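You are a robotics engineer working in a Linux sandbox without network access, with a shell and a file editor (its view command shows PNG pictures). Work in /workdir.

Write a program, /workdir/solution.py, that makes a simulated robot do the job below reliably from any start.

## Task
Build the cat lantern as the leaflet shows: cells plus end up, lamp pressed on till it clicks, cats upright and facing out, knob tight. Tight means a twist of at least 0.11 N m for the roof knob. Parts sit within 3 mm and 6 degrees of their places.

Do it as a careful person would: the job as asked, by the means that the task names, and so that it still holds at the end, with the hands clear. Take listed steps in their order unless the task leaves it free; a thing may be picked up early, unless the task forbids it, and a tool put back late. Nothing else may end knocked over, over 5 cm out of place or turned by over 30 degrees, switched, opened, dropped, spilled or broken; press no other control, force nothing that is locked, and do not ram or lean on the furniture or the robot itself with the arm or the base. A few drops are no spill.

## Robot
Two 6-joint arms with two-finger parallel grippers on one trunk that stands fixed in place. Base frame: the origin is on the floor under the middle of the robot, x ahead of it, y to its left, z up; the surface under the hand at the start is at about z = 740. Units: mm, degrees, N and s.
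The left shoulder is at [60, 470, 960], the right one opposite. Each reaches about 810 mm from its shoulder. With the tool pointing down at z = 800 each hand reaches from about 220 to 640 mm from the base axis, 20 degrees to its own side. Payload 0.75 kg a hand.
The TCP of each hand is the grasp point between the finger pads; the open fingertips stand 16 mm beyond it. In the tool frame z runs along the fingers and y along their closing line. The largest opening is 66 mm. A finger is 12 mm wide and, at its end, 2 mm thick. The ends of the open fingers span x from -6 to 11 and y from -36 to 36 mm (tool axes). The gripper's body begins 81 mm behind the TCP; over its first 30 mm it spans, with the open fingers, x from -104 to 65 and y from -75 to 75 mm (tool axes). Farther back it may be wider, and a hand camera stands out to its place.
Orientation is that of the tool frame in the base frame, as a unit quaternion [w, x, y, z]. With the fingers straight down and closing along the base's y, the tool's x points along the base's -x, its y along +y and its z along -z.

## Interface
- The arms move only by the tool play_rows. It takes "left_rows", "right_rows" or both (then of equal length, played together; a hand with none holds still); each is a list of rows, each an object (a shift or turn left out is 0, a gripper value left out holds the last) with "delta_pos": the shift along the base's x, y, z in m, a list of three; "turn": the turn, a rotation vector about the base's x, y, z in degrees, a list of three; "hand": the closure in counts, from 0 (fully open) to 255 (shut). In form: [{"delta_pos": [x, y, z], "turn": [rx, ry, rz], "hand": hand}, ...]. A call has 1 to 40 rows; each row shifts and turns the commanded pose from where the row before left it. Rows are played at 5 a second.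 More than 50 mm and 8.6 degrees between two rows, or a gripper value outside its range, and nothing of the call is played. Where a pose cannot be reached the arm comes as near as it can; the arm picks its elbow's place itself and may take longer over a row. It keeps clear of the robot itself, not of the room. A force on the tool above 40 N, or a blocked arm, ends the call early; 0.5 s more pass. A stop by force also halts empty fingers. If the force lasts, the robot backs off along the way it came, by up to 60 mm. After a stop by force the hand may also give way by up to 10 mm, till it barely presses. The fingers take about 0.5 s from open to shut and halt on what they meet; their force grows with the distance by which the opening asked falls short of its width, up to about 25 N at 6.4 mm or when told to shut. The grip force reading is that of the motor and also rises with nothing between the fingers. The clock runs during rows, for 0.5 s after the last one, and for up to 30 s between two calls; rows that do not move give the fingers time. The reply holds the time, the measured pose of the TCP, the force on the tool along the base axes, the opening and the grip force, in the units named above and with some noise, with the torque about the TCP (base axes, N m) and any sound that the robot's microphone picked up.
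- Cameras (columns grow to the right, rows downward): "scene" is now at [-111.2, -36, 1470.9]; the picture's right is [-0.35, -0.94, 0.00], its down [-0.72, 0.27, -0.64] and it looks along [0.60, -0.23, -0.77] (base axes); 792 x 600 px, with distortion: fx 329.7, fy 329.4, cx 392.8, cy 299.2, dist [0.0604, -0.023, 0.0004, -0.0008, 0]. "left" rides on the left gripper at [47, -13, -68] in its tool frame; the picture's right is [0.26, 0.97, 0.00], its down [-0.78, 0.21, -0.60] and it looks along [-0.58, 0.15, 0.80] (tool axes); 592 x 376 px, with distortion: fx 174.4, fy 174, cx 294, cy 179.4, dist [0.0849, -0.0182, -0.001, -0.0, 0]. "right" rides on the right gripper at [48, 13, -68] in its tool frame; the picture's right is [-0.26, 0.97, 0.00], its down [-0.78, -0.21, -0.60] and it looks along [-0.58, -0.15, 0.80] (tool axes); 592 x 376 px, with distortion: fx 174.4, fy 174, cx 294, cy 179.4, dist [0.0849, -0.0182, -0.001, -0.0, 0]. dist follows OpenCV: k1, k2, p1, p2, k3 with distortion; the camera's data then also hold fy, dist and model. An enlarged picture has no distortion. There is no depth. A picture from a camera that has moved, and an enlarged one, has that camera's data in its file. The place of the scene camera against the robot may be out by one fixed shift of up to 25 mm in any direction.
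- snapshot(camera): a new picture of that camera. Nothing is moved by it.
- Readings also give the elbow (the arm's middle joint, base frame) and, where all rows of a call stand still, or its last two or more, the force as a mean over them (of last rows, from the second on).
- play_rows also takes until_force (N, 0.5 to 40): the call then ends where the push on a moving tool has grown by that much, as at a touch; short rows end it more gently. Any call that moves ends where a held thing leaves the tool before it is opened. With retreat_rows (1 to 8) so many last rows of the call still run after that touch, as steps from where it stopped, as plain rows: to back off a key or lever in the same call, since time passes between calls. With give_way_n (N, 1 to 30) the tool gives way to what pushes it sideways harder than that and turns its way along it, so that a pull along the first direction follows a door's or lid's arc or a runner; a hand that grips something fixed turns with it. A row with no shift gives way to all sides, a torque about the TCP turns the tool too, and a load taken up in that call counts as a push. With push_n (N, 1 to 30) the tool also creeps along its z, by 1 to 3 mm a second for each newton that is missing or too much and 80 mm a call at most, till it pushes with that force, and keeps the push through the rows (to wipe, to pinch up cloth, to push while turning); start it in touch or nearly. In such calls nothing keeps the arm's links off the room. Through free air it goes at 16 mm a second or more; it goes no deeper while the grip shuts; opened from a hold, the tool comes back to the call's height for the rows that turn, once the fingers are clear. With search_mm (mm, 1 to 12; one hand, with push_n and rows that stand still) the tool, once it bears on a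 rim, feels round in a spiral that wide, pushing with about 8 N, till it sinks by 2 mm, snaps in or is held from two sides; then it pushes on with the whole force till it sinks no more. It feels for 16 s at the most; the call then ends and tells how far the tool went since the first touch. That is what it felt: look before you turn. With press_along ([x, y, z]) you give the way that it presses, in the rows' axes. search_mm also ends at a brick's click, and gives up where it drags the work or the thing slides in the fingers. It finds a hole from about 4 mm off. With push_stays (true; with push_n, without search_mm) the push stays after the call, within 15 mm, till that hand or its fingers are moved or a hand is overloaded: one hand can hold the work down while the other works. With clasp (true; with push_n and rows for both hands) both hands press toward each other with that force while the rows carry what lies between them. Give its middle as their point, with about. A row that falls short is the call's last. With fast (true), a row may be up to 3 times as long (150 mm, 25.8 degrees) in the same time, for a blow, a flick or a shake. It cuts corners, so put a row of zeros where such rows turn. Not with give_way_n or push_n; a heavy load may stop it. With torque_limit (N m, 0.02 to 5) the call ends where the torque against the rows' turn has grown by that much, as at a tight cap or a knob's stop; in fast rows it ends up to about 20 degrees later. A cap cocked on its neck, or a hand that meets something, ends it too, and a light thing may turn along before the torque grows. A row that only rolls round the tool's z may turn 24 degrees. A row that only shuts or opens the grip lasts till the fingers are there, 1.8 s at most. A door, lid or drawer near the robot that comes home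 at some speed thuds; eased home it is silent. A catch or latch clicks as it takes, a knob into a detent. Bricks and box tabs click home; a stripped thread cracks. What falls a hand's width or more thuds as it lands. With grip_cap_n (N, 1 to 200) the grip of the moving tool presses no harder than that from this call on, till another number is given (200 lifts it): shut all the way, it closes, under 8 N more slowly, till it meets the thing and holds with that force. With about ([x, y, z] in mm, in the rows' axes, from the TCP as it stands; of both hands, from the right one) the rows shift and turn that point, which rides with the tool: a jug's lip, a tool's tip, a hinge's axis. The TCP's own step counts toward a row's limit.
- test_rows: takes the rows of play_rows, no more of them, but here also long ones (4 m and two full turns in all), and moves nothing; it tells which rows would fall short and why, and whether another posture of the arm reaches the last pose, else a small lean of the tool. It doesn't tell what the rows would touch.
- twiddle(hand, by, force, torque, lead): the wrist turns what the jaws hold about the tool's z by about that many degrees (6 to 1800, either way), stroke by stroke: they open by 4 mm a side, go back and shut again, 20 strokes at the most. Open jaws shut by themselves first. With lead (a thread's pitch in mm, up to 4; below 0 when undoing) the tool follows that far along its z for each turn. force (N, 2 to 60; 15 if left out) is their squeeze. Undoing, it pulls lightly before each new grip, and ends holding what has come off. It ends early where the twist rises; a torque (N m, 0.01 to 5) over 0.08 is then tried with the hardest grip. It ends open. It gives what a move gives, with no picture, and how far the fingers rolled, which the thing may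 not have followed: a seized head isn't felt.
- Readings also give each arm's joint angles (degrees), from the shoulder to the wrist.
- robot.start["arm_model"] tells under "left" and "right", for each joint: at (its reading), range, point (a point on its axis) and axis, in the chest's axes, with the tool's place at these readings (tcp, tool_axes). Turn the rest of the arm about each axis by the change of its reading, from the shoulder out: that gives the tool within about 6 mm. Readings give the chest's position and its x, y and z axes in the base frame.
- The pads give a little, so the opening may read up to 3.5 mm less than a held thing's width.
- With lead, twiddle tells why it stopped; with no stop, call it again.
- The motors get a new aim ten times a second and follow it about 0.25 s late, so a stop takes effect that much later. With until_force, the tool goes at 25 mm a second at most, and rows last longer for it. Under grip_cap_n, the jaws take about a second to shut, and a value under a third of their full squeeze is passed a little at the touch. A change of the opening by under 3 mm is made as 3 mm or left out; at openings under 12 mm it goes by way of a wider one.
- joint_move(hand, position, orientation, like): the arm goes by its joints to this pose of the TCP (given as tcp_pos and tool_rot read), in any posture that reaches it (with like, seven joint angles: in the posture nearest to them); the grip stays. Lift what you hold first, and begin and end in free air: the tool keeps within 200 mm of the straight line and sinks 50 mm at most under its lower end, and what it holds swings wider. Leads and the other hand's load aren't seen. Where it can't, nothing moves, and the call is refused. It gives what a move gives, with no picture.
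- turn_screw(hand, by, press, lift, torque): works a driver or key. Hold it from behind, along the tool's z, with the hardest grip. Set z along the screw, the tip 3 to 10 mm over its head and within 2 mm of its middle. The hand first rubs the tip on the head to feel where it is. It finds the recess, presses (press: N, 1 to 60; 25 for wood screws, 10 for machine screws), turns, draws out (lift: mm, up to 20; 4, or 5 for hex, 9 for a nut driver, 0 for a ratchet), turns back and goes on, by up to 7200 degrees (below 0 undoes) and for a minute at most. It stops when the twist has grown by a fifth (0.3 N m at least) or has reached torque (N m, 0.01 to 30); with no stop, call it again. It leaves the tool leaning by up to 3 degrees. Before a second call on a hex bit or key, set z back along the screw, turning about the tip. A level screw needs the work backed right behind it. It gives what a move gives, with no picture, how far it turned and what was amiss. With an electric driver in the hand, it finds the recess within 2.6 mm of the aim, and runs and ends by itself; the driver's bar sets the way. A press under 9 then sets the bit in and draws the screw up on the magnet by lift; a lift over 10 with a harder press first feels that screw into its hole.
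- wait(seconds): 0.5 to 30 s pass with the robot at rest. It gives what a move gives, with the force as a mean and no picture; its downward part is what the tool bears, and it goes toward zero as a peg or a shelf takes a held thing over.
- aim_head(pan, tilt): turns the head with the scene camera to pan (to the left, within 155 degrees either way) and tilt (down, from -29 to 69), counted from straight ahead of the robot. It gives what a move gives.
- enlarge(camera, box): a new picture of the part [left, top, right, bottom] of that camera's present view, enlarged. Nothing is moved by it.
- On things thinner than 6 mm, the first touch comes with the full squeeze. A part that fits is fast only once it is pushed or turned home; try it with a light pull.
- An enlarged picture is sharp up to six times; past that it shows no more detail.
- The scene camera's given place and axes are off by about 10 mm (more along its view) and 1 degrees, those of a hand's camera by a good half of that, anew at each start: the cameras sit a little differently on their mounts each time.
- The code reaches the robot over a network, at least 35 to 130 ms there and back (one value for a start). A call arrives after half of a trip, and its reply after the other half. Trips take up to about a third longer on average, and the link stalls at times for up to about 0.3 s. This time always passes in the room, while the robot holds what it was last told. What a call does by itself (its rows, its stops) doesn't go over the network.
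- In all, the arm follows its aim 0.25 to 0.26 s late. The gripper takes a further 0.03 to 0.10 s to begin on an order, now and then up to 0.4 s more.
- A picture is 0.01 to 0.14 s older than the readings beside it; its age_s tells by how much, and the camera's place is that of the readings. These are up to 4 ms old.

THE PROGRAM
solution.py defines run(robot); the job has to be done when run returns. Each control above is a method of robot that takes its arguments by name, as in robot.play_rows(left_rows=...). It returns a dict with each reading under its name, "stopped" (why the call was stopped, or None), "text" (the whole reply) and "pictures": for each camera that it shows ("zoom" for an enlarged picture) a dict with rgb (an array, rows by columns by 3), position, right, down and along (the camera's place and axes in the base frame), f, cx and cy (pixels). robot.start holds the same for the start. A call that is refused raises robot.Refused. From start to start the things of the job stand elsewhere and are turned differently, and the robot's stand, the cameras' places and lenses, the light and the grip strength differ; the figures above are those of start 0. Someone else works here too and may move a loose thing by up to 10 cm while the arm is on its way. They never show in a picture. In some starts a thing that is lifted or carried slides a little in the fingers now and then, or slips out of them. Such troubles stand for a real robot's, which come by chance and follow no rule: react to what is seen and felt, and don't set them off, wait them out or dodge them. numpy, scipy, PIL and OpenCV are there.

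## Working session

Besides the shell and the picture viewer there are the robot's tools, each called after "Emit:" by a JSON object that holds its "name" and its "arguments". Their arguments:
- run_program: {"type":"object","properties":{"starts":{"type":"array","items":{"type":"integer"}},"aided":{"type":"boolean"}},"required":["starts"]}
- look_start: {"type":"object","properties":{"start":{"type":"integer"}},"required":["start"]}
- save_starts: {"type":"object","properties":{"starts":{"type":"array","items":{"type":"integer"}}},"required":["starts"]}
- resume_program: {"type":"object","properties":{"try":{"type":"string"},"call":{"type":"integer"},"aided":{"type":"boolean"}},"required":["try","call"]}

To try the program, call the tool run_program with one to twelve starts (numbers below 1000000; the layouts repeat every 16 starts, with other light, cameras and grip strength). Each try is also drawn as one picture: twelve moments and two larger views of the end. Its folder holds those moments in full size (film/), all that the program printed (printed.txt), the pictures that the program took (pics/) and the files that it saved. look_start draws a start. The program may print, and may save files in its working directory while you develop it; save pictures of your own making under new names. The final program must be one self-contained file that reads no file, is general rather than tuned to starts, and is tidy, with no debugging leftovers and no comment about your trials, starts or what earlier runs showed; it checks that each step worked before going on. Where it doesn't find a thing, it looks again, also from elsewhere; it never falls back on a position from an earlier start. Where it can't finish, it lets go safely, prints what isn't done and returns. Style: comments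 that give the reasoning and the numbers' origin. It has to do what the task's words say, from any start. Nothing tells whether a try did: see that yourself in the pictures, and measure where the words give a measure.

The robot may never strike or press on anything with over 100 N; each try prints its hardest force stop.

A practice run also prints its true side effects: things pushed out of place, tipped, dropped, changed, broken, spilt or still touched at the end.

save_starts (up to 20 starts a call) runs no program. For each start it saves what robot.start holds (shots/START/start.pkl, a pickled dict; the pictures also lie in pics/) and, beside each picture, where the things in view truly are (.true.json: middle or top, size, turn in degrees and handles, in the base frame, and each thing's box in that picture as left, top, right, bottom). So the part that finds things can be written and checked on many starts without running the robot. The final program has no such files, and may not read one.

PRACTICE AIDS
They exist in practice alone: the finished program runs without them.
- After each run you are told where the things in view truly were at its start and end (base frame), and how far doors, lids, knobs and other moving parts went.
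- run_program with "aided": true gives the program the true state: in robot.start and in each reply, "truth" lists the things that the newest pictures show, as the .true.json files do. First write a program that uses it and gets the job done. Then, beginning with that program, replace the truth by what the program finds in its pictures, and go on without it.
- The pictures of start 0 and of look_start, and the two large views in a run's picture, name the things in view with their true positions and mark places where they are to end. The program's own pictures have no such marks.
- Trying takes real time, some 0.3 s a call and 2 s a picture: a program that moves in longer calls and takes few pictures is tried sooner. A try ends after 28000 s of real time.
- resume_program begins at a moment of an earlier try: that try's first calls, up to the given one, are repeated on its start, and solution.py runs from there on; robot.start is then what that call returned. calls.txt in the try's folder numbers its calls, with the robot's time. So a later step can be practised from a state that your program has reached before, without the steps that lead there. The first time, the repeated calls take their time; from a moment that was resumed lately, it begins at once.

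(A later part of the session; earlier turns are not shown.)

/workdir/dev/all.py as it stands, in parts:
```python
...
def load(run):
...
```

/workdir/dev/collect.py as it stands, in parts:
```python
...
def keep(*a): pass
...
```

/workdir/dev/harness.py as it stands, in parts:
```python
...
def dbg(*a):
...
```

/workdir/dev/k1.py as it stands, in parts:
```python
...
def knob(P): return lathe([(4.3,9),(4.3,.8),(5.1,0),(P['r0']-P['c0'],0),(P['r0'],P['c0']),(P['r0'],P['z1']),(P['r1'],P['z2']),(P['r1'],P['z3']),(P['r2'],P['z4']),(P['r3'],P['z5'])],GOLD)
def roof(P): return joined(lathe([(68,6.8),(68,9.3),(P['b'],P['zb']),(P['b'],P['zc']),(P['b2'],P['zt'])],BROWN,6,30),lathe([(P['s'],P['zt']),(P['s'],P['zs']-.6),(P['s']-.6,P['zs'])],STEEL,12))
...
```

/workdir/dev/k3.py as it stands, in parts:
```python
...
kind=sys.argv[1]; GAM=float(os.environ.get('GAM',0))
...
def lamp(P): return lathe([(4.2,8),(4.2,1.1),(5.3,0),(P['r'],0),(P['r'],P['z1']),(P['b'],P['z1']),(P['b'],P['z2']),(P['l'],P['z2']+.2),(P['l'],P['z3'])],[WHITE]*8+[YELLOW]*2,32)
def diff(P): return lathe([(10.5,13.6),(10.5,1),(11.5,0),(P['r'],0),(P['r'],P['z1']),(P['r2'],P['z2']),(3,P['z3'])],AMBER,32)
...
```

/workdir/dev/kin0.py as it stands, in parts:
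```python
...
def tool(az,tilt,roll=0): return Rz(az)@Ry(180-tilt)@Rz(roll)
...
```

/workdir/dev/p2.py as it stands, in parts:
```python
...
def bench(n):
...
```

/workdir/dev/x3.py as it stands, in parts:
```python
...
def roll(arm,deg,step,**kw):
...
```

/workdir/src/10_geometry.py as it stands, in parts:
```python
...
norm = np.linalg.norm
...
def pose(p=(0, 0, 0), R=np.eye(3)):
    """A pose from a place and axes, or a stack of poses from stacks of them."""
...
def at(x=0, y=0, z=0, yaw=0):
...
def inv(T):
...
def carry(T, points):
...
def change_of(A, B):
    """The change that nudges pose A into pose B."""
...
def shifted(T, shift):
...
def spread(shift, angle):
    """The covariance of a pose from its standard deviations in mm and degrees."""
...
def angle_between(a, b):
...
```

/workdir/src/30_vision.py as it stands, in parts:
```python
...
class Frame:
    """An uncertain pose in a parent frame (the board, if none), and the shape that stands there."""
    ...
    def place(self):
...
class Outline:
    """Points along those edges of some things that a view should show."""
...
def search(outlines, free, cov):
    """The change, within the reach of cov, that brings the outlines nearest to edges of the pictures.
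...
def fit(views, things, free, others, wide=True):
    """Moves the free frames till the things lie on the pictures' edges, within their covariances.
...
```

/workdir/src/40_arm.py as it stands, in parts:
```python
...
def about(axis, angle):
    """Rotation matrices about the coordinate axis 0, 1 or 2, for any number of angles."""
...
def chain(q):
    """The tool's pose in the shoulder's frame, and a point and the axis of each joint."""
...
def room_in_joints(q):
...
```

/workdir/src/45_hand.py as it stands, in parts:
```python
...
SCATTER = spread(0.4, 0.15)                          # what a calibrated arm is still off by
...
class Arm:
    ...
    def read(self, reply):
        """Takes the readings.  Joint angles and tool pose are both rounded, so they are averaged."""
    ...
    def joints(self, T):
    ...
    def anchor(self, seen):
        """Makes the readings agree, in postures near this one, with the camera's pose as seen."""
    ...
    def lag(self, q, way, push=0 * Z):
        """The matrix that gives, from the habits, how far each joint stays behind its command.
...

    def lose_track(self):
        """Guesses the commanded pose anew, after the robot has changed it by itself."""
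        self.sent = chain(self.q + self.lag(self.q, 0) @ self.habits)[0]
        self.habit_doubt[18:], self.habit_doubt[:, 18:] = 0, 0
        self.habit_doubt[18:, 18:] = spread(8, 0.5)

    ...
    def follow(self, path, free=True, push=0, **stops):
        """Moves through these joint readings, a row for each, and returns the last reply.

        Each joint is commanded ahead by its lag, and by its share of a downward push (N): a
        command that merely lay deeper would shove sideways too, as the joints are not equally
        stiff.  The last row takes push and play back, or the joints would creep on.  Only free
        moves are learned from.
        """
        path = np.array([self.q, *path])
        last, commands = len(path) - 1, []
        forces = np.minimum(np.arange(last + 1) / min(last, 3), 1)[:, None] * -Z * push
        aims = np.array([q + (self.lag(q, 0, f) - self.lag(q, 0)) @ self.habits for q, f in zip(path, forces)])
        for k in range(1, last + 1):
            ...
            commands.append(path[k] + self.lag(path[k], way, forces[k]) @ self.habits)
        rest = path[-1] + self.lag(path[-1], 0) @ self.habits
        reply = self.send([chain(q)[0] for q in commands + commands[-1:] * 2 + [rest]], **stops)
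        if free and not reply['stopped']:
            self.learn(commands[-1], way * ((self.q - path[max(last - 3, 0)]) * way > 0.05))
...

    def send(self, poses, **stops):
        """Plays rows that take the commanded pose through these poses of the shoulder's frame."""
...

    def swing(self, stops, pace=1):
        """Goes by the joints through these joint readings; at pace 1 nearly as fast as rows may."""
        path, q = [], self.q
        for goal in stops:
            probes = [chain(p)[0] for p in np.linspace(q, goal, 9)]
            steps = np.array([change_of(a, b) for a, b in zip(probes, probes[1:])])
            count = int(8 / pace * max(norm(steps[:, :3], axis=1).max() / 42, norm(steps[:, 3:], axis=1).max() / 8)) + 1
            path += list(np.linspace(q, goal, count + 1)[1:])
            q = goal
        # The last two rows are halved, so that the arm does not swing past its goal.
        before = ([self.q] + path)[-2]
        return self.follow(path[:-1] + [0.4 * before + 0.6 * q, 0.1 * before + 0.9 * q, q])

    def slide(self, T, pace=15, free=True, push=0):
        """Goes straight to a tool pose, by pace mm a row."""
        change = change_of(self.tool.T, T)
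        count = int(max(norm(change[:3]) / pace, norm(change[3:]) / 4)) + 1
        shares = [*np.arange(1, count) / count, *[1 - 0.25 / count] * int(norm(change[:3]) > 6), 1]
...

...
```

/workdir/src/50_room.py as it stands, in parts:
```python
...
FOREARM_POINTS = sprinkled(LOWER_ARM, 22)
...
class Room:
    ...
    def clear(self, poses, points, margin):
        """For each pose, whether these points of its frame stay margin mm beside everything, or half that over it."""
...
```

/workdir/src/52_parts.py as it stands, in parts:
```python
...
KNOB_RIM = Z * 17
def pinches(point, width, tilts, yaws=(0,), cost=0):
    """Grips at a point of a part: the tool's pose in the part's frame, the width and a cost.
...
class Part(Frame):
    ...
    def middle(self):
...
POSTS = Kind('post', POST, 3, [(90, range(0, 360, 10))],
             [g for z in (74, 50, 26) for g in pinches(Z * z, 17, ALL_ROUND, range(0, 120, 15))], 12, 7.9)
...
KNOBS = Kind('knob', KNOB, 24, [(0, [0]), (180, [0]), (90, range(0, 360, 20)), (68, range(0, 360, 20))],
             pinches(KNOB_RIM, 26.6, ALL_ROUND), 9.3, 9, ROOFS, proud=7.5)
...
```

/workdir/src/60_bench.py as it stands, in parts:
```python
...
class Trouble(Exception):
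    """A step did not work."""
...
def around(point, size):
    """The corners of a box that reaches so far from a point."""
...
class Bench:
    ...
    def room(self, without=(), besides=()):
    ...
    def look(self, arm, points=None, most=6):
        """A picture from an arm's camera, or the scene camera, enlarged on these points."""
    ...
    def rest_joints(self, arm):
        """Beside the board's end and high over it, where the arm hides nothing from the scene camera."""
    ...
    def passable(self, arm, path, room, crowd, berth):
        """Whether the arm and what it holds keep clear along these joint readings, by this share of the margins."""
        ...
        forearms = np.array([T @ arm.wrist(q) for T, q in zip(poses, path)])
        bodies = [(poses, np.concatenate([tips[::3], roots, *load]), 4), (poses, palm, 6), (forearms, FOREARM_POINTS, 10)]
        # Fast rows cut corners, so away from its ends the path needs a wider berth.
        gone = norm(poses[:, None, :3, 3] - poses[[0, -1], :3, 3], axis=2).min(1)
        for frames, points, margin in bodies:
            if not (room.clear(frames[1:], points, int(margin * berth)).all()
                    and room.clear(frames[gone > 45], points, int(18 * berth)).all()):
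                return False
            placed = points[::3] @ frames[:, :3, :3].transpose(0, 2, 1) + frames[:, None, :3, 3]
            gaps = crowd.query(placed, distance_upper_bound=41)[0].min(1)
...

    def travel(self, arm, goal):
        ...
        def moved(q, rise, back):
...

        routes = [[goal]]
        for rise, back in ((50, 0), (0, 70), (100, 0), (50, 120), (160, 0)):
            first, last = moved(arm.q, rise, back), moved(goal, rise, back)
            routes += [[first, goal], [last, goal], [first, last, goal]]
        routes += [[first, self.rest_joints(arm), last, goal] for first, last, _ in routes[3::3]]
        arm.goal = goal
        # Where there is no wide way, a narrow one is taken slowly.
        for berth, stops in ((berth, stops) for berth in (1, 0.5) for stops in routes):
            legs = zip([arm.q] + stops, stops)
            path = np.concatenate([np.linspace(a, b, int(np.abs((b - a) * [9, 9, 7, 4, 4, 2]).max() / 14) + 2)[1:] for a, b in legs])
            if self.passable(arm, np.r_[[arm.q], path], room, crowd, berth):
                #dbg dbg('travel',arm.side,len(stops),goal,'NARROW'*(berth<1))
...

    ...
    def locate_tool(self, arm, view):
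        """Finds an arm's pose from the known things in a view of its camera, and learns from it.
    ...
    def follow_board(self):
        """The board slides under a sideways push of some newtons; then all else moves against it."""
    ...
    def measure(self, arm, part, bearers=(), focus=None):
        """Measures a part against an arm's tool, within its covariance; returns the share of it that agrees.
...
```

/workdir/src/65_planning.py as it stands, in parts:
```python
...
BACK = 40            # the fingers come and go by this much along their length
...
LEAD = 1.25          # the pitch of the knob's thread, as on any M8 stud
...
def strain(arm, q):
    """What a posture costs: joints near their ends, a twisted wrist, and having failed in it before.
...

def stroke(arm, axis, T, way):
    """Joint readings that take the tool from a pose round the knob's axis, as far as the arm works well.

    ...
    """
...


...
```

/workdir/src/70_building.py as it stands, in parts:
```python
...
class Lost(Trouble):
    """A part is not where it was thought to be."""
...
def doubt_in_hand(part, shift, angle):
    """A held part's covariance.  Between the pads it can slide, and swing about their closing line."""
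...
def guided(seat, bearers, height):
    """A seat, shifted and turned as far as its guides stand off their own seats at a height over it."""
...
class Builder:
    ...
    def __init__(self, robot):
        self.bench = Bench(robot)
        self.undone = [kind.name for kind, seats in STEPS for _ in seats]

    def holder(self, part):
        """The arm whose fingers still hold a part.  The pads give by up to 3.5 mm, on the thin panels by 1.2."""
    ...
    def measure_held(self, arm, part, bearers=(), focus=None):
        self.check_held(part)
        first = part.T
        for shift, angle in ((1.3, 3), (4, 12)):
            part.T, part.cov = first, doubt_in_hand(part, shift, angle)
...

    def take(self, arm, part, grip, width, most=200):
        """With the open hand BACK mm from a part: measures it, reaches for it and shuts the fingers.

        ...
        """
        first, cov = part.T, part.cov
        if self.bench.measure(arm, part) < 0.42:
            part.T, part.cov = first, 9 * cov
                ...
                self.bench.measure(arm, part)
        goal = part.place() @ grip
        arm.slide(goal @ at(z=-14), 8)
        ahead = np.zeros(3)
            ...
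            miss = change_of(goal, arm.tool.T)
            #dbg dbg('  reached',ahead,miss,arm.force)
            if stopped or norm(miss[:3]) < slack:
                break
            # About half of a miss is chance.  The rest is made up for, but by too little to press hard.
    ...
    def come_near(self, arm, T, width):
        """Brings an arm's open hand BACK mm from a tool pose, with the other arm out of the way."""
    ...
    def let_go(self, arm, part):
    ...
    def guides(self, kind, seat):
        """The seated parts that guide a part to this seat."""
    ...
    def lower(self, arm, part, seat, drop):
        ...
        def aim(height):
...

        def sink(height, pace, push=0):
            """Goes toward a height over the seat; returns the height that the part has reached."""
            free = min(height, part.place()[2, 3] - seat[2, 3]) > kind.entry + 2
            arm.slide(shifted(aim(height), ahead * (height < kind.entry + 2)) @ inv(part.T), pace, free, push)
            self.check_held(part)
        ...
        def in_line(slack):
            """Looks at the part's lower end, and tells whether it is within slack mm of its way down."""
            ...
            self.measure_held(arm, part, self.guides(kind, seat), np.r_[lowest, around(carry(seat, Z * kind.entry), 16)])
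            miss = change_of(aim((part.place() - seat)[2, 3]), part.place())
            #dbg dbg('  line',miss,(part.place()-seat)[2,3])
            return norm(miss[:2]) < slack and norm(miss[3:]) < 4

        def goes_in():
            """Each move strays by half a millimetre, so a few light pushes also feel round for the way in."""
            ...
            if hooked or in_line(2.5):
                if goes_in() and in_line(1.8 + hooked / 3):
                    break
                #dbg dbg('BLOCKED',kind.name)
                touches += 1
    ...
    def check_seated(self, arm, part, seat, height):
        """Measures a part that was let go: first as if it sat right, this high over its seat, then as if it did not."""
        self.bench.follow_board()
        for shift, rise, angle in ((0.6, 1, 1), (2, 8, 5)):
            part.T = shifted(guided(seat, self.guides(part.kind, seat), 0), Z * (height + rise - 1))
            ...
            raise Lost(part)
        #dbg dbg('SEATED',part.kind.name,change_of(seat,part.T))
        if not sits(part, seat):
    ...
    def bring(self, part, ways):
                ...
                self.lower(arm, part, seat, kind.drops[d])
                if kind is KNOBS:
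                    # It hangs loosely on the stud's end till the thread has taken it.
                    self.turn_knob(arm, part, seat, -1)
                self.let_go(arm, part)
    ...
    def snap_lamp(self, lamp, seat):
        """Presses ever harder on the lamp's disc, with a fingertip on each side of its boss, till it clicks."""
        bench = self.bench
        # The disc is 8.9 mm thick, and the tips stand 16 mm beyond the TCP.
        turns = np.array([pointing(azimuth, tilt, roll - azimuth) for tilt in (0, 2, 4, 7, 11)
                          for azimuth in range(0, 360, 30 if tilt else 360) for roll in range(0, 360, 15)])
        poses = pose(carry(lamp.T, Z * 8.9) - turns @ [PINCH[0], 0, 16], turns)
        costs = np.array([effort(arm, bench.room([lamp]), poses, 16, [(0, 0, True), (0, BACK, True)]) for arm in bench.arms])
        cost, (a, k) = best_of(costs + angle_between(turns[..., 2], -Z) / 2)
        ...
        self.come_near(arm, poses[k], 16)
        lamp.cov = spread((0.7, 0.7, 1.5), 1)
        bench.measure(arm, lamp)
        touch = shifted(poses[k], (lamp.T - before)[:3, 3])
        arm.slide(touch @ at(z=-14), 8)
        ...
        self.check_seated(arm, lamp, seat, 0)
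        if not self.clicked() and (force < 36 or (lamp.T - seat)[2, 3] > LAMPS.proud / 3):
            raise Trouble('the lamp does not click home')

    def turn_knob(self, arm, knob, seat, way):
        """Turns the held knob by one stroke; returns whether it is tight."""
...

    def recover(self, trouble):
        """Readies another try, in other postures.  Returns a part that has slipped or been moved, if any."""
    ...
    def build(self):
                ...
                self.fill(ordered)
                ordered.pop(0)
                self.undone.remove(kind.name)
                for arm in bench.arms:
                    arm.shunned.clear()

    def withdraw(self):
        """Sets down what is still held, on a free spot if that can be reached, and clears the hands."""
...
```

```bash
cd /workdir && cat > /tmp/tw.py <<'E'
import pickle,sys,glob,numpy as np
from scipy.spatial.transform import Rotation as R
np.set_printoptions(precision=2,suppress=True,linewidth=200)
L=pickle.load(open(glob.glob('/workdir/runs/'+sys.argv[1]+'*/log.pkl')[0],'rb'))
for n in range(int(sys.argv[2]),int(sys.argv[3])+1):
    name,k,r=L[n]
    if 'right_tcp_pos' not in r: continue
    M=R.from_quat(np.roll(r['right_tool_rot'],-1)).as_matrix()
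    print(n,name,len(k.get('right_rows',[])),np.array(r['right_tcp_pos']),np.array(r['right_joint angles'])[[0,1,3,4,5,6]],'tw %.2f'%-np.dot(r['right_torque'],M[:,2]),np.array(r['right_ft_force']),r['right_gripper_width'],r['right_finger_force'])
E
python /tmp/tw.py 019_start49 1113 1132; python /tmp/tw.py 019_start49 1142 1157;  python /tmp/tw.py 019_start54 1078 1097; python /tmp/tw.py 019_start63 1152 1162
```

```text
1113 play_rows 1 [ 485.4 -132.9  921.8] [  37.4   41.9   52.3    2.8   86.1 -159.6] tw 0.00 [-2.4 -2.1  0.2] 25.9 10.0
1114 play_rows 40 [ 490.  -126.7  921.8] [ 37.3  43.6  49.4   3.6  86.9 -40.7] tw -0.00 [-7.9 -7.1 -1.1] 25.9 9.4
1115 play_rows 1 [ 490.  -126.7  921.8] [ 37.3  43.6  49.4   3.6  86.9 -40.7] tw 0.03 [-6.7 -5.8  0. ] 25.6 31.6
1116 play_rows 1 [ 490.  -126.7  921.8] [ 37.3  43.6  49.4   3.6  86.9 -40.4] tw 0.04 [-0.2 -0.3  0.8] 25.6 31.4
1117 play_rows 1 [ 490.7 -126.4  921.5] [ 37.3  43.6  49.4   3.6  86.7 -39.4] tw 0.07 [10.1  6.8  4.8] 25.6 31.2
1118 play_rows 1 [ 491.  -126.7  921.6] [ 37.2  43.6  49.4   3.6  86.7 -38.6] tw 0.12 [-0.9 -1.2  0.7] 25.6 31.4
1119 play_rows 1 [ 491.  -126.7  921.7] [ 37.2  43.6  49.4   3.6  86.7 -38.2] tw 0.19 [0.1 0.  0.1] 25.6 31.7
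1120 play_rows 1 [ 491.  -126.7  921.7] [ 37.2  43.5  49.4   3.6  86.7 -37.5] tw 0.20 [0.8 1.4 1.7] 25.6 31.7
1121 play_rows 1 [ 491.2 -126.8  921.6] [ 37.2  43.4  49.8   3.6  86.2 -36.2] tw 0.20 [-7.1 -5.5  0.9] 25.6 31.4
1122 play_rows 1 [ 490.9 -126.8  921.7] [ 37.3  43.4  49.7   3.4  86.3 -35.3] tw 0.20 [-12.7 -10.    0. ] 25.6 31.9
1123 play_rows 1 [ 490.9 -126.7  921.7] [ 37.3  43.4  49.7   3.4  86.3 -34.5] tw 0.23 [11.8  8.3  5.7] 25.6 31.4
1124 play_rows 1 [ 490.9 -126.8  921.6] [ 37.3  43.3  49.9   3.4  86.1 -33.5] tw 0.25 [18.9 14.   6.1] 25.6 30.7
1125 play_rows 1 [ 490.9 -126.9  921.6] [ 37.3  43.1  50.2   3.4  85.9 -32.5] tw 0.24 [19.3 13.5  7.7] 25.6 31.4
1126 play_rows 1 [ 490.9 -127.   921.5] [ 37.3  43.   50.4   3.4  85.7 -31.5] tw 0.26 [18.7 13.9  7.5] 25.6 31.0
1127 play_rows 1 [ 490.9 -127.1  921.6] [ 37.3  43.   50.4   3.3  85.7 -30.3] tw 0.23 [5.  2.9 0.7] 25.6 31.0
1128 play_rows 1 [ 490.8 -127.1  921.6] [ 37.3  43.   50.4   3.3  85.7 -29.7] tw 0.20 [13.3  9.4  4.7] 25.6 31.2
1129 play_rows 1 [ 490.5 -127.3  921.5] [ 37.4  42.7  51.    3.2  85.3 -28.2] tw 0.24 [-9.1 -8.3  0. ] 25.6 31.5
1130 play_rows 1 [ 490.2 -127.4  921.6] [ 37.4  42.7  51.    3.1  85.4 -27.6] tw 0.21 [ 1.8  0.7 -0.4] 25.6 31.6
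1131 play_rows 1 [ 490.3 -127.3  921.7] [ 37.4  42.7  51.    3.1  85.4 -25.8] tw -0.02 [-3.6 -3.2 -2.3] 38.5 0.2
1132 play_rows 10 [ 490.2 -127.7  957.4] [ 37.4  43.1  43.4   3.1  93.  -26.1] tw 0.01 [ 5.2  3.9 -0.3] 38.5 0.1
1142 play_rows 1 [ 486.3 -132.7  923.7] [  37.4   41.7   52.4    2.7   85.8 -159.3] tw -0.03 [6.5 4.8 0.8] 25.9 9.9
1143 play_rows 40 [ 486.  -132.   923.8] [  37.5   41.8   52.2    2.4   85.9 -152.8] tw 0.02 [-4.4 -2.2 -0.3] 25.9 10.0
1144 play_rows 1 [ 486.  -132.1  923.8] [  37.5   41.8   52.2    2.5   86.  -153.1] tw 0.01 [2.4 2.8 0.5] 25.6 32.1
1145 play_rows 1 [ 486.  -132.1  923.8] [  37.5   41.8   52.2    2.5   85.9 -152.3] tw 0.02 [5.6 3.5 1.5] 25.6 32.0
1146 play_rows 1 [ 485.9 -132.4  923.4] [  37.5   41.8   52.3    2.5   85.9 -151.7] tw 0.03 [5.4 3.8 1.3] 25.6 31.7
1147 play_rows 1 [ 486.5 -131.8  923.5] [  37.5   41.5   52.7    2.5   85.3 -150.6] tw 0.10 [16.8 13.1  7. ] 25.6 31.3
1148 play_rows 1 [ 486.1 -131.8  923.6] [  37.6   41.5   52.7    2.3   85.4 -149.6] tw 0.11 [0.1 0.1 0.5] 25.6 31.8
1149 play_rows 1 [ 486.3 -131.7  923.6] [  37.6   41.5   52.8    2.3   85.2 -149. ] tw 0.11 [17.4 13.3  6.7] 25.6 31.3
1150 play_rows 1 [ 486.5 -131.8  923.7] [  37.6   41.5   52.8    2.3   85.2 -147.8] tw 0.09 [10.7  8.2  3.6] 25.6 31.3
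1151 play_rows 1 [ 486.3 -132.   923.7] [  37.6   41.3   53.     2.3   85.1 -147.2] tw 0.15 [17.6 13.8  6.8] 25.6 31.2
1152 play_rows 1 [ 485.6 -132.3  923.5] [  37.6   41.3   53.     2.2   85.2 -145.5] tw 0.06 [-10.7  -8.   -0.5] 25.6 31.7
1153 play_rows 1 [ 485.6 -132.2  923.6] [  37.6   41.3   53.     2.2   85.2 -145.1] tw 0.16 [-9.7 -7.5  0.7] 25.6 31.3
1154 play_rows 1 [ 485.6 -132.2  923.6] [  37.6   41.3   53.     2.2   85.2 -144.9] tw 0.26 [-1.  -0.2  0.5] 25.6 31.8
1155 play_rows 1 [ 485.6 -132.1  923.6] [  37.6   41.3   53.     2.3   85.2 -144.4] tw 0.32 [ 0.5 -0.2  0.7] 25.6 31.7
1156 play_rows 1 [ 485.6 -132.   923.6] [  37.6   41.3   53.     2.3   85.2 -142.1] tw 0.05 [0.5 0.9 0.8] 38.5 0.0
1157 play_rows 10 [ 483.3 -133.1  957.5] [  37.6   41.3   46.6    2.5   92.5 -142.6] tw -0.03 [ 4.9  2.5 -0.3] 38.5 0.1
1078 play_rows 1 [ 488.4 -134.8  924.5] [  37.2   43.1   49.7    2.4   88.5 -162.7] tw 0.03 [8.8 6.  1.3] 26.1 9.7
1079 play_rows 40 [ 494.  -129.9  924.1] [ 37.3  46.2  44.1   2.2  91.6 -11. ] tw -0.04 [-11.7  -8.8  -0.1] 25.9 9.6
1080 play_rows 1 [ 493.9 -129.9  924.1] [ 37.3  46.2  44.1   2.2  91.6 -11. ] tw 0.03 [-11.   -8.   -0.8] 25.6 33.0
1081 play_rows 1 [ 493.9 -129.9  924.2] [ 37.3  46.2  44.    2.2  91.6 -10.7] tw -0.01 [-9.7 -7.2 -0.4] 25.6 32.1
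1082 play_rows 1 [ 495.  -129.2  924.2] [37.3 46.1 44.1  2.2 91.2 -9.5] tw 0.06 [10.8  7.9  4.2] 25.6 32.1
1083 play_rows 1 [ 495.1 -129.2  924.1] [37.3 46.1 44.1  2.2 91.2 -9.2] tw 0.11 [4.4 2.9 0.9] 25.6 32.4
1084 play_rows 1 [ 494.7 -129.7  924.2] [37.3 46.2 44.1  2.2 91.4 -8.4] tw 0.16 [-6.4 -5.7 -0.3] 25.6 32.4
1085 play_rows 1 [ 494.7 -129.7  924.2] [37.3 46.1 44.1  2.2 91.4 -7.5] tw 0.17 [6.9 4.6 1.3] 25.6 32.7
1086 play_rows 1 [ 494.7 -129.7  924.2] [37.3 46.2 44.1  2.2 91.4 -6.6] tw 0.16 [-4.5 -3.8  0.6] 25.6 32.7
1087 play_rows 1 [ 494.7 -129.7  924.2] [37.3 46.2 44.1  2.2 91.4 -5.6] tw 0.18 [-4.  -3.9 -0.3] 25.6 32.8
1088 play_rows 1 [ 495.3 -129.5  924.1] [37.3 46.1 44.3  2.2 91.1 -4.6] tw 0.18 [18.3 13.5  7.6] 25.6 32.5
1089 play_rows 1 [ 495.3 -129.5  924.1] [37.2 46.  44.3  2.2 91.  -3.7] tw 0.23 [9.7 7.4 4. ] 25.6 32.4
1090 play_rows 1 [ 495.3 -129.7  924.1] [37.2 46.  44.5  2.2 90.9 -2.6] tw 0.23 [18.6 13.3  7.3] 25.6 32.9
1091 play_rows 1 [ 495.3 -129.9  924.1] [37.2 45.9 44.6  2.2 90.8 -2. ] tw 0.19 [18.7 13.9  7.4] 25.6 32.6
1092 play_rows 1 [ 495.4 -130.   924.1] [37.2 45.9 44.6  2.2 90.7 -0.7] tw 0.24 [10.6  7.3  4.6] 25.6 33.1
1093 play_rows 1 [ 495.4 -130.   924.1] [37.2 45.8 44.7  2.2 90.7  0.1] tw 0.26 [15.8 10.3  7.5] 25.6 32.6
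1094 play_rows 1 [ 495.6 -130.1  924.1] [37.2 45.7 44.9  2.2 90.5  1.2] tw 0.22 [17.2 13.2  7.6] 25.6 32.7
1095 play_rows 1 [ 495.6 -130.2  924.1] [37.2 45.6 45.1  2.2 90.3  2.1] tw 0.23 [18.8 13.8  8.2] 25.6 32.4
1096 play_rows 1 [ 495.5 -130.6  923.8] [37.2 45.6 45.   2.1 90.4  3.6] tw 0.01 [-1.6 -1.7 -0.7] 38.5 0.0
1097 play_rows 9 [ 495.5 -130.4  960. ] [37.2 47.1 35.5  2.1 99.1  3.3] tw 0.05 [ 3.4  2.5 -1. ] 38.5 0.1
1152 play_rows 1 [438.8 -24.3 921.5] [ 45.2  44.6  48.8  13.4  77.9 -68.6] tw 0.00 [15.2 15.   3.5] 26.0 10.0
1153 play_rows 19 [438.7 -22.9 922.8] [ 55.6  47.6  43.7 -17.5  82.7  71.6] tw 0.08 [13.  20.3  4. ] 26.0 10.3
1154 play_rows 1 [438.6 -22.9 922.8] [ 55.5  47.5  43.7 -17.4  82.7  71.7] tw 0.09 [ 3.4  3.8 -0.3] 25.5 29.6
1155 play_rows 1 [438.5 -22.8 922.9] [ 55.6  47.5  43.7 -17.5  82.7  72. ] tw 0.20 [ 5.4  5.4 -0.8] 25.5 29.6
1156 play_rows 1 [438.3 -23.6 925.7] [ 55.6  47.5  43.2 -17.5  83.3  72.5] tw 0.22 [-10.4 -17.9  -5.3] 25.5 29.3
1157 play_rows 1 [439.2 -23.7 930.6] [ 55.6  47.6  42.  -17.9  84.4  74.9] tw -0.00 [ -7.8 -12.3  -3.6] 25.5 29.7
1158 play_rows 1 [438.9 -23.6 930.7] [ 55.7  47.9  41.5 -18.   84.9  75.8] tw 0.03 [-13.8 -21.7  -5.1] 25.5 29.3
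1159 play_rows 1 [439.4 -23.2 930.9] [ 55.7  48.5  40.5 -18.   85.6  76.5] tw 0.03 [-13.  -20.3  -5.1] 25.5 29.4
1160 play_rows 1 [439.1 -23.6 930.7] [ 55.7  48.8  39.9 -18.   86.3  77.5] tw 0.02 [-14.  -20.9  -4.6] 25.5 29.8
1161 play_rows 1 [439.5 -23.2 930.7] [ 55.7  49.5  38.6 -18.1  87.2  78.2] tw 0.00 [-14.5 -22.   -4.9] 25.5 29.5
1162 play_rows 1 [439.6 -23.5 930.7] [ 55.7  49.5  38.5 -18.1  87.3  79.1] tw 0.02 [-12.5 -19.6  -4.4] 25.5 29.6
```

```bash
cd /workdir && cp -r src old/src_019b && python - <<'E'
import re
def sub(f,a,b,n=1):
    s=open(f).read(); assert s.count(a)==n,(f,a,s.count(a)); open(f,'w').write(s.replace(a,b))
H='src/45_hand.py'; B='src/60_bench.py'; P='src/65_planning.py'; U='src/70_building.py'
# ---- arm
sub(H,'''        rest = path[-1] + self.lag(path[-1], 0) @ self.habits
        reply = self.send([chain(q)[0] for q in commands + commands[-1:] * 2 + [rest]], **stops)
''','''        reply = self.send([chain(q)[0] for q in commands + commands[-1:] * 2] + [self.command_for(path[-1])], **stops)
''')
sub(H,'''    def lose_track(self):
        """Guesses the commanded pose anew, after the robot has changed it by itself."""
        self.sent = chain(self.q + self.lag(self.q, 0) @ self.habits)[0]
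''','''    def command_for(self, q, push=0):
        """The commanded pose that keeps the arm at rest at these readings, pushing down by so many newtons."""
        return chain(q + self.lag(q, 0, -Z * push) @ self.habits)[0]

    def lose_track(self):
        """Guesses the commanded pose anew, after the robot has changed it by itself."""
        self.sent = self.command_for(self.q)
''')
s=open(H).read(); a=s.index('    def swing(self'); b=s.index('    def slide(self')
open(H,'w').write(s[:a]+'''    def swing(self, stops, pace=1):
        """Goes by the joints through these joint readings; at pace 1 nearly as fast as rows may.

        The arm cuts corners and swings past its goal, so the rows grow shorter toward both ends.
        """
        fine = np.concatenate([[self.q], *(np.linspace(a, b, 9)[1:] for a, b in zip([self.q, *stops], stops))])
        poses = [chain(q)[0] for q in fine]
        steps = np.array([change_of(a, b) for a, b in zip(poses, poses[1:])])
        length = np.cumsum([0, *np.maximum(norm(steps[:, :3], axis=1) / 42, norm(steps[:, 3:], axis=1) / 8) + 1e-6])
        marks = [0]
        for end in length[8::8]:
            while marks[-1] < end:
                gone, left = marks[-1], length[-1] - marks[-1]
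                marks.append(min(end, gone + pace * min(1, 0.2 + 0.45 * gone, 0.08 + 0.4 * left)))
        return self.follow(np.transpose([np.interp(marks[1:], length, joint) for joint in fine.T]))

'''+s[b:])
# ---- travel
s=open(B).read(); a=s.index('        bodies = [(poses, np'); b=s.index('            placed = points[::3]')
open(B,'w').write(s[:a]+'''        bodies = [(poses, np.concatenate([tips[::3], roots, *load]), 4), (poses, palm, 6), (forearms, FOREARM_POINTS, 10)]
        # Fast rows cut corners, so the farther from its ends, the wider a berth the path needs.
        gone = norm(poses[:, None, :3, 3] - poses[[0, -1], :3, 3], axis=2).min(1)
        for frames, points, least in bodies:
            for far, margin in ((-1, least), (15, 8), (30, 12), (45, 18)):
                if not room.clear(frames[1:][gone[1:] > far], points, int(margin * berth)).all():
                    return False
'''+s[b:])
sub(B,'''        for rise, back in ((50, 0), (0, 70), (100, 0), (50, 120), (160, 0)):
            first, last = moved(arm.q, rise, back), moved(goal, rise, back)
            routes += [[first, goal], [last, goal], [first, last, goal]]
        routes += [[first, self.rest_joints(arm), last, goal] for first, last, _ in routes[3::3]]
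''','''        for rise, back in ((50, 0), (0, 70), (100, 0), (50, 120), (160, 0)):
            first, last = moved(arm.q, rise, back), moved(goal, rise, back)
            routes += [[first, goal], [last, goal], [first, last, goal]]
        routes += [[first, self.rest_joints(arm), last, goal] for first, last, _ in routes[3::3]]
        # Among tall things the hand has to come and go along its fingers.
        out, into = [moved(arm.q, 0, 35)], [moved(goal, 0, 35), goal]
        routes += [stops for via in routes for stops in (via[:-1] + into, out + via, out + via[:-1] + into)]
''')
E
grep -n "def measure" -A 26 src/60_bench.py | head -5
```

```text
295:    def measure(self, arm, part, bearers=(), focus=None):
296-        """Measures a part against an arm's tool, within its covariance; returns the share of it that agrees.
297-
298-        The hand's camera gives the finest measure across its view, and the scene camera adds the depth.
299-        """
```

```bash
cd /workdir && python - <<'E'
def sub(f,a,b,n=1):
    s=open(f).read(); assert s.count(a)==n,(f,a,s.count(a)); open(f,'w').write(s.replace(a,b))
def between(f,a,b,new):
    s=open(f).read(); i=s.index(a); j=s.index(b,i) if b else len(s); open(f,'w').write(s[:i]+new+s[j:])
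H='src/45_hand.py'; B='src/60_bench.py'; P='src/65_planning.py'; U='src/70_building.py'; F='src/55_finding.py'
between(B,'        routes = [[goal]]\n','            if self.passable(arm, np.r_','''        detours = [[]]
        for rise, back in ((50, 0), (0, 70), (100, 0), (50, 120), (160, 0)):
            first, last = moved(arm.q, rise, back), moved(goal, rise, back)
            detours += [[first], [last], [first, last]]
        detours += [[first, self.rest_joints(arm), last] for first, last in detours[3::3]]
        # Among tall things the hand may have to go and come along its fingers.
        outs, ins = ([], [moved(arm.q, 0, 35)]), ([goal], [moved(goal, 0, 35), goal])
        routes = [out + detour + last for detour in detours for out in outs for last in ins]
        arm.goal = goal
        # Where there is no wide way, a narrow one is taken slowly.
        for berth, stops in ((berth, stops) for berth in (1, 0.5) for stops in routes):
            # About 10 mm lie between the checked poses, by how far a degree of each joint takes the hand.
            path = np.concatenate([np.linspace(a, b, int(np.abs((b - a) * [9, 9, 7, 4, 4, 2]).max() / 10) + 2)[1:]
                                   for a, b in zip([arm.q] + stops, stops)])
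''')
between(B,'    def measure(self, arm, part',None,'''    def measure(self, arm, part, guesses, bearers=(), focus=None):
        """Measures a part against an arm's tool; returns whether it is made out.

        guesses are poses with their covariances, the likeliest first; a later one has to fit clearly
        better.  The hand's camera gives the finest measure across its view, and the scene camera the depth.
        """
        part.T = guesses[0][0]
        wide = self.look(arm, around(part.middle(), 110), most=1.6)
        if not self.locate_tool(arm, wide):
            self.follow_board()
            self.locate_tool(arm, wide)
        points = np.concatenate([carry(part.place() @ inv(part.T) @ T, part.points[::5]) for T, _ in guesses])
        views = [self.look(None, points), self.look(arm, np.r_[points, around(part.middle(), 20)], most=5)]
        if focus is not None:
            views.append(self.look(arm, focus, most=5))
        # The scene camera's pose was found on the board, and holds less well high over it.
        eye = views[0].camera = Frame(self.eye.T, spread(0.3 + max(part.middle()[2], 0) / 300, 0.001))
        solids, weights = self.solids(), [0.5, 1, 1][:len(views)]

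        def agreement():
            agree = [Outline(view, [part], solids).agreement() for view in views]
            #dbg part.note=[(round(float(a.mean()),2),len(a)) for a in agree if len(a)]
            return np.dot(weights, [a.sum() for a in agree]) / (np.dot(weights, [len(a) for a in agree]) + 15)

        tried = []
        for part.T, part.cov in guesses:
            fit(views, [part], [part], solids)
            tried.append((agreement() - 0.05 * bool(tried), part.T, part.cov))
            if max(t[0] for t in tried) > (0.6 if tried[1:] else 0.82):
                break
        _, part.T, part.cov = max(tried, key=lambda t: t[0])
        for bearer in bearers:
            fit(views, [bearer], [bearer], solids)
        arm.tool.cov = SCATTER
        things = [self.board, self.base, part, *bearers]
        fit(views + [wide], things, [arm.tool, eye, part, *bearers], solids, wide=False)
        arm.anchor(arm.camera.place())
        seen = agreement() > 0.42
        #dbg dbg('  measure',part.kind.name,part.note,np.array([t[0] for t in tried]),change_of(guesses[0][0],part.T))
        #dbg for v in views: keep(v,things,solids,part.kind.name)
        if not seen:
            part.T = guesses[0][0]
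        return seen
''')
# ---- building
between(U,'        first = part.T\n        for shift, angle in ((1.3','    def take(','''        guesses = [(part.T, doubt_in_hand(part, *doubt)) for doubt in ((0.7, 0.8), (2, 4), (5, 14))]
        if not self.bench.measure(arm, part, guesses, bearers, focus):
            raise Trouble(f'the {part.kind.name} cannot be made out in the hand')

''')
between(U,'        first, cov = part.T, part.cov\n','        goal = part.place() @ grip\n','''        cov = part.cov
        for last in (False, False, True):
            # A post can spin in its round holder.
            spun = [(part.T @ at(yaw=yaw), 4 * cov) for yaw in (30, 60, -30) if part.kind is POSTS]
            if not self.bench.measure(arm, part, [(part.T, cov), (part.T, 9 * cov), *spun]):
                raise Lost(part)
            miss = change_of(arm.tool.T, part.place() @ grip @ at(z=-BACK))
            if norm(miss[:3]) > 20 or norm(miss[3:]) > 15:
                raise Trouble(f'the {part.kind.name} has moved')
            if last or norm(miss[:2]) < 2.5 and norm(miss[3:]) < 4:
                break
            arm.slide(part.place() @ grip @ at(z=-BACK))
''')
sub(U,'''                if goes_in() and in_line(1.8 + hooked / 3):
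                    break
''','''                if goes_in() and in_line(1.8 + hooked / 3 if kind is KNOBS else 3) and reached() < kind.caught + 1:
                    break
''')
sub(U,'''        def sink(height, pace, push=0):
            """Goes toward a height over the seat; returns the height that the part has reached."""
            free = min(height, part.place()[2, 3] - seat[2, 3]) > kind.entry + 2
''','''        def reached():
            return (part.place() - seat)[2, 3]

        def sink(height, pace, push=0):
            """Goes toward a height over the seat; returns the height that the part has reached."""
            free = min(height, reached()) > kind.entry + 2
''')
sub(U,'''arm.force)
            return (part.place() - seat)[2, 3]
''','''arm.force)
            return reached()
''')
sub(U,'''            miss = change_of(aim((part.place() - seat)[2, 3]), part.place())
            #dbg dbg('  line',miss,(part.place()-seat)[2,3])
''','''            miss = change_of(aim(reached()), part.place())
            #dbg dbg('  line',miss,reached())
''')
between(U,'        for shift, rise, angle in ((0.6, 1, 1)',"        #dbg dbg('SEATED'",'''        guide = guided(seat, self.guides(part.kind, seat), 0)
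        guesses = [(shifted(guide, Z * (height + rise - 1)), spread((shift, shift, rise), angle))
                   for shift, rise, angle in ((0.6, 1, 1), (2, 8, 5))]
        if not self.bench.measure(arm, part, guesses):
            raise Lost(part)
''')
sub(U,"# The disc is 8.9 mm thick","# The disc is 8 mm thick")
sub(U,"carry(lamp.T, Z * 8.9)","carry(lamp.T, Z * 8)")
sub(U,'''        lamp.cov = spread((0.7, 0.7, 1.5), 1)
        bench.measure(arm, lamp)
''','''        if not bench.measure(arm, lamp, [(lamp.T, spread((0.7, 0.7, 1.5), 1))]):
            raise Lost(lamp)
''')
sub(U,"LAMPS.proud / 3","LAMPS.proud / 2")
E
grep -n "line\|down" runs/019_start6[0-3]/out.txt | grep -E "  line" | awk '{print $NF}' | head -0; sed -n '/def lower/,/def check_seated/p' src/70_building.py
```

```text
    def lower(self, arm, part, seat, drop):
        """Brings a held part over its seat and lets it down, feeling and looking whether it goes in."""
        bench, kind, ahead = self.bench, part.kind, np.zeros(3)

        def aim(height):
            return shifted(guided(seat, self.guides(kind, seat), height), Z * height)

        def reached():
            return (part.place() - seat)[2, 3]

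        def sink(height, pace, push=0):
            """Goes toward a height over the seat; returns the height that the part has reached."""
            free = min(height, reached()) > kind.entry + 2
            arm.slide(shifted(aim(height), ahead * (height < kind.entry + 2)) @ inv(part.T), pace, free, push)
            self.check_held(part)
            #dbg dbg('  down',height,push,(part.place()-aim(height))[:3,3],arm.force)
            return reached()

        def in_line(slack):
            """Looks at the part's lower end, and tells whether it is within slack mm of its way down."""
            lowest = carry(part.place(), part.points[part.points[:, 2] < 8])
            self.measure_held(arm, part, self.guides(kind, seat), np.r_[lowest, around(carry(seat, Z * kind.entry), 16)])
            miss = change_of(aim(reached()), part.place())
            #dbg dbg('  line',miss,reached())
            return norm(miss[:2]) < slack and norm(miss[3:]) < 4

        def goes_in():
            """Each move strays by half a millimetre, so a few light pushes also feel round for the way in."""
            if sink(kind.caught + 0.5, 2) < kind.caught:
                return True
            ahead[:2] = np.clip(ahead[:2] + (aim(kind.caught) - part.place())[:2, 3] / 2, -2, 2)
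            return any(sink(kind.caught + 1.5 - push, 2, push) < kind.caught for push in (2, 3, 4))

        rise = max(headroom(kind, seat, bench.room()), kind.entry + 8) + 6
        bench.travel(arm, arm.joints(aim(rise) @ inv(part.T)))
        self.measure_held(arm, part, self.guides(kind, seat))
        touches = 0
        for _ in range(7):
            # The thread takes the knob at a touch, and it would then lift the roof; so it is only shifted.
            hooked = touches * (kind is KNOBS)
            sink(kind.caught if hooked else kind.entry + 5, 6)
            if hooked or in_line(2.5):
                if goes_in() and in_line(1.8 + hooked / 3 if kind is KNOBS else 3) and reached() < kind.caught + 1:
                    break
                #dbg dbg('BLOCKED',kind.name)
                touches += 1
                bench.follow_board()
        else:
            sink(rise, 6)
            raise Trouble(f'the {kind.name} does not go into its seat')
        bottom = kind.proud + drop
        for height in np.linspace(kind.caught, bottom, int((kind.caught - bottom) / 18) + 2)[1:]:
            if sink(height, 4) > height + 6:
                return
        for push in () if drop else (2, 5):
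            if sink(bottom - 1, 2, push) < bottom + 1:
                return

    def check_seated(self, arm, part, seat, height):
```

```bash
cd /workdir && cat > /tmp/l.py <<'E'
import glob,re,numpy as np,collections
caught=dict(cell=14.2,lamp=3.4,diffuser=6.5,post=7.9,panel=69,top=2.5,roof=2.8,knob=9)
D=collections.defaultdict(list)
for f in sorted(glob.glob('runs/019*/out.txt')):
    kind=None; lastdown=None
    for l in open(f):
        m=re.search(r'CHOSE (\w+)',l)
        if m: kind=m.group(1)
        m=re.search(r'  down ([-\d.]+) (\d+) \[(.*?)\]',l)
        if m: lastdown=(float(m.group(1)),float(m.group(1))+float(m.group(3).split()[2]))
        m=re.search(r'  line \[(.*?)\] ([-\d.]+)',l)
        if m and lastdown and lastdown[0]<caught[kind]+2.5:
            v=np.array(m.group(1).split(),float); D[kind].append((float(m.group(2))-lastdown[1],np.hypot(*v[:2]),lastdown[1]-caught[kind]))
for k,v in D.items():
    v=np.array(v); print(k,len(v),'dz',np.round(np.percentile(v[:,0],[0,10,50,90,100]),1),'lat',np.round(np.percentile(v[:,1],[50,90,100]),1),'below',np.round(np.percentile(v[:,2],[0,50,100]),1),'over',np.sort(v[:,0]+v[:,2])[-4:].round(1))
E
python /tmp/l.py
```

```text
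cell 39 dz [-0.5 -0.2  0.3  0.7  1.1] lat [0.9 2.  2.4] below [-3.7 -0.7 -0. ] over [0.5 0.6 0.6 1. ]
lamp 14 dz [-0.2 -0.2  0.1  0.4  0.6] lat [0.5 1.  1.2] below [-1.2  0.1  1. ] over [0.5 0.5 0.8 1.4]
diffuser 11 dz [-1.8 -0.9 -0.1  0.   0.3] lat [0.9 1.4 1.6] below [-4.  -1.  -0.2] over [-0.8 -0.8 -0.6 -0.2]
post 63 dz [-0.7 -0.2  0.1  0.4  0.8] lat [0.3 0.7 1.1] below [-3.7 -1.1 -0. ] over [-0.1 -0.   0.   0.3]
panel 64 dz [-0.8 -0.4  0.1  0.5  0.8] lat [0.7 1.3 6.2] below [-7.6 -1.4 -0. ] over [0.2 0.2 0.2 0.2]
top 10 dz [-0.9 -0.6 -0.2 -0.   0.6] lat [0.8 1.  1. ] below [-2.3 -1.1 -0.2] over [-1.2 -1.2 -0.6 -0.4]
roof 10 dz [-0.2 -0.1 -0.   0.1  0.2] lat [0.6 1.  1.3] below [-2.2 -0.6 -0. ] over [-0.4 -0.4 -0.2 -0.1]
knob 10 dz [-0.3 -0.2 -0.   0.1  0.2] lat [0.1 0.5 0.7] below [-1.3 -0.9 -0.2] over [-0.8 -0.8 -0.6 -0.2]
```

```bash
cd /workdir && python - <<'E'
def sub(f,a,b,n=1):
    s=open(f).read(); assert s.count(a)==n,(f,a,s.count(a)); open(f,'w').write(s.replace(a,b))
def between(f,a,b,new):
    s=open(f).read(); i=s.index(a); j=s.index(b,i) if b else len(s); open(f,'w').write(s[:i]+new+s[j:])
H='src/45_hand.py'; B='src/60_bench.py'; P='src/65_planning.py'; U='src/70_building.py'; F='src/55_finding.py'
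sub(U,"reached() < kind.caught + 1:","reached() < kind.caught + 1.5:")
between(P,'def stroke(arm',None,'''def screwed(T, axis, angles):
    """A pose, carried along the knob's thread by these angles.  Below 0 they screw the knob on."""
    return pose(axis + Z * angles[:, None] * LEAD / 360, about(2, angles)) @ pose(-axis) @ T


def stroke(arm, axis, T, way):
    """Joint readings that take the tool from a pose round the knob's axis, as far as the arm works well.

    A leaning tool swings the wrist out and in.  Near a straight elbow, friction would turn that
    into a rise that lifts the loose roof; so the elbow then has to stay more bent.
    """
    q = arm.joints(screwed(T, axis, np.arange(0, 321, 8) * way))
    bent = q[1:, 2] > 42 + min(angle_between(T[:3, 2], -Z), 13)
    good = bent & (room_in_joints(q[1:]) > 5) & (np.abs(np.diff(q, axis=0)).max(1) < 20)
    return q[1:1 + np.argmin(np.r_[good, False])]


def best_stroke(bench, knob, way, short):
    """The arm and the grip that turn the knob farthest or, for a short turn, that stir shoulder and elbow least."""
    def merit(arm, grip):
        T = knob.T @ grip
        path = np.r_[[arm.joints(T)], stroke(arm, knob.T[:3, 3], T, way)]
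        if len(path) < 5:
            return -np.inf
        gain = -2 * np.ptp(path[:3, 1:3], axis=0).max() if short else len(path)
        return gain - angle_between(T[:3, 2], -Z) / 4 - (strain(arm, path[0]) + strain(arm, arm.joints(T @ at(z=-BACK)))) / 4

    grips = pinches(KNOB_RIM, 0, (0, -8, 8, -16, 16, -25, 25, -35, 35), range(0, 360, 5))
    best = max(((arm, grip) for arm in bench.arms for grip, _, _ in grips), key=lambda option: merit(*option))
    if np.isinf(merit(*best)):
        raise Trouble('no hand can turn the knob')
    return best
''')
between(U,'    def turn_knob(self','    def recover(','''    def turn_knob(self, arm, axis, way):
        """Turns the held knob by one stroke, pushing lightly; returns whether it has met the roof."""
        path = stroke(arm, axis, arm.tool.T, way)
        stopped = len(path) and arm.follow(path, False, 3, torque_limit=0.1 if way < 0 else 0.5)['stopped']
        #dbg dbg('STROKE',arm.side,len(path)*8,axis,arm.q,arm.twist,arm.force,stopped and stopped[:20])
        return bool(stopped) or arm.twist > 0.1

    def wring_knob(self, arm, axis):
        """Turns the held knob on by single degrees, pressing the roof into the frame; returns whether it is tight."""
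        twists = []
        for q in arm.joints(screwed(arm.tool.T, axis, -np.arange(25))):
            arm.send([arm.command_for(q, push=5)])
            twists.append(arm.twist)
            #dbg dbg('  twist',arm.twist,arm.tool.T[:3,3],arm.force)
            # The wrist's friction adds about 0.06 N m to a reading and its noise 0.03, so a mean of
            # 0.22 over three readings is safely over the 0.11 that is asked.
            if sum(twists[-3:]) > 3 * 0.22:
                return True
        return False

    def tighten_knob(self, knob):
        """Screws the knob down, stroke by stroke: some six turns.  The last degrees get a grip of their own."""
        bench, way, down = self.bench, -1, False
        for _ in range(45):
            knob.T, knob.cov = at(*knob.T[:3, 3]), spread((0.7, 0.7, 1), 1)
            try:
                arm, grip = best_stroke(bench, knob, way, down)
                self.come_near(arm, knob.T @ grip, knob.width)
                # At 12 N the pads slip on the knob at under 0.2 N m, which spares the thread.
                held = self.take(arm, knob, grip, knob.width, 200 if down or way > 0 else 12)
                axis, start, height = (arm.tool.T @ held)[:3, 3], arm.tool.T, (knob.T - knob.seat)[2, 3]
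                #dbg dbg('KNOB',height,angle_between(knob.T[:3,2],Z),'lean',angle_between(start[:3,2],-Z),down)
                tight = down and self.wring_knob(arm, axis)
                down = not down and (self.turn_knob(arm, axis, way) or height < 0.3) and way < 0
                self.let_go(arm, knob)
                # If it is tight but high, it or the roof is askew, and it is backed off by a stroke.
                way = 1 if tight else -1
                if tight:
                    self.check_seated(arm, knob, knob.seat, 0)
                    if (knob.T - knob.seat)[2, 3] < 2:
                        return
            except Trouble:
                #dbg dbg('TROUBLE knob',traceback.format_exc()[-120:])
                self.shun()
        raise Trouble('the knob does not get tight')

    def shun(self):
        """Has the arms keep away from the postures in which they last worked."""
        for arm in self.bench.arms:
            if arm.goal is not None and norm(arm.goal - self.bench.rest_joints(arm)) > 0:
                arm.shunned.append(arm.goal)

''')
sub(U,'''        bench = self.bench
        for arm in bench.arms:
            if arm.goal is not None and norm(arm.goal - bench.rest_joints(arm)) > 0:
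                arm.shunned.append(arm.goal)
        for part in bench.parts:
''','''        bench = self.bench
        self.shun()
        for part in bench.parts:
''')
sub(U,"self.turn_knob(arm, part, seat, -1)","self.turn_knob(arm, part.place()[:3, 3], -1)")
sub(U,'''                if kind is KNOBS:
                    self.tighten_knob(part, seat)
''','')
sub(U,'''                ordered.pop(0)
                self.undone.remove(kind.name)
                for arm in bench.arms:
                    arm.shunned.clear()
''','''                ordered.pop(0)
                self.undone.remove(kind.name)
                for arm in bench.arms:
                    arm.shunned.clear()
        self.tighten_knob(next(part for part in bench.parts if part.kind is KNOBS))
''')
sub(U,"for _ in seats]\n","for _ in seats] + ['tightening the knob']\n")
sub(U,"axis, start, height = (arm.tool.T @ held)[:3, 3], arm.tool.T, (knob.T - knob.seat)[2, 3]","axis, height = (arm.tool.T @ held)[:3, 3], (knob.T - knob.seat)[2, 3]")
sub(U,"angle_between(start[:3,2],-Z),down)","angle_between(arm.tool.T[:3,2],-Z),down)")
E
```

```text
(no output)
```

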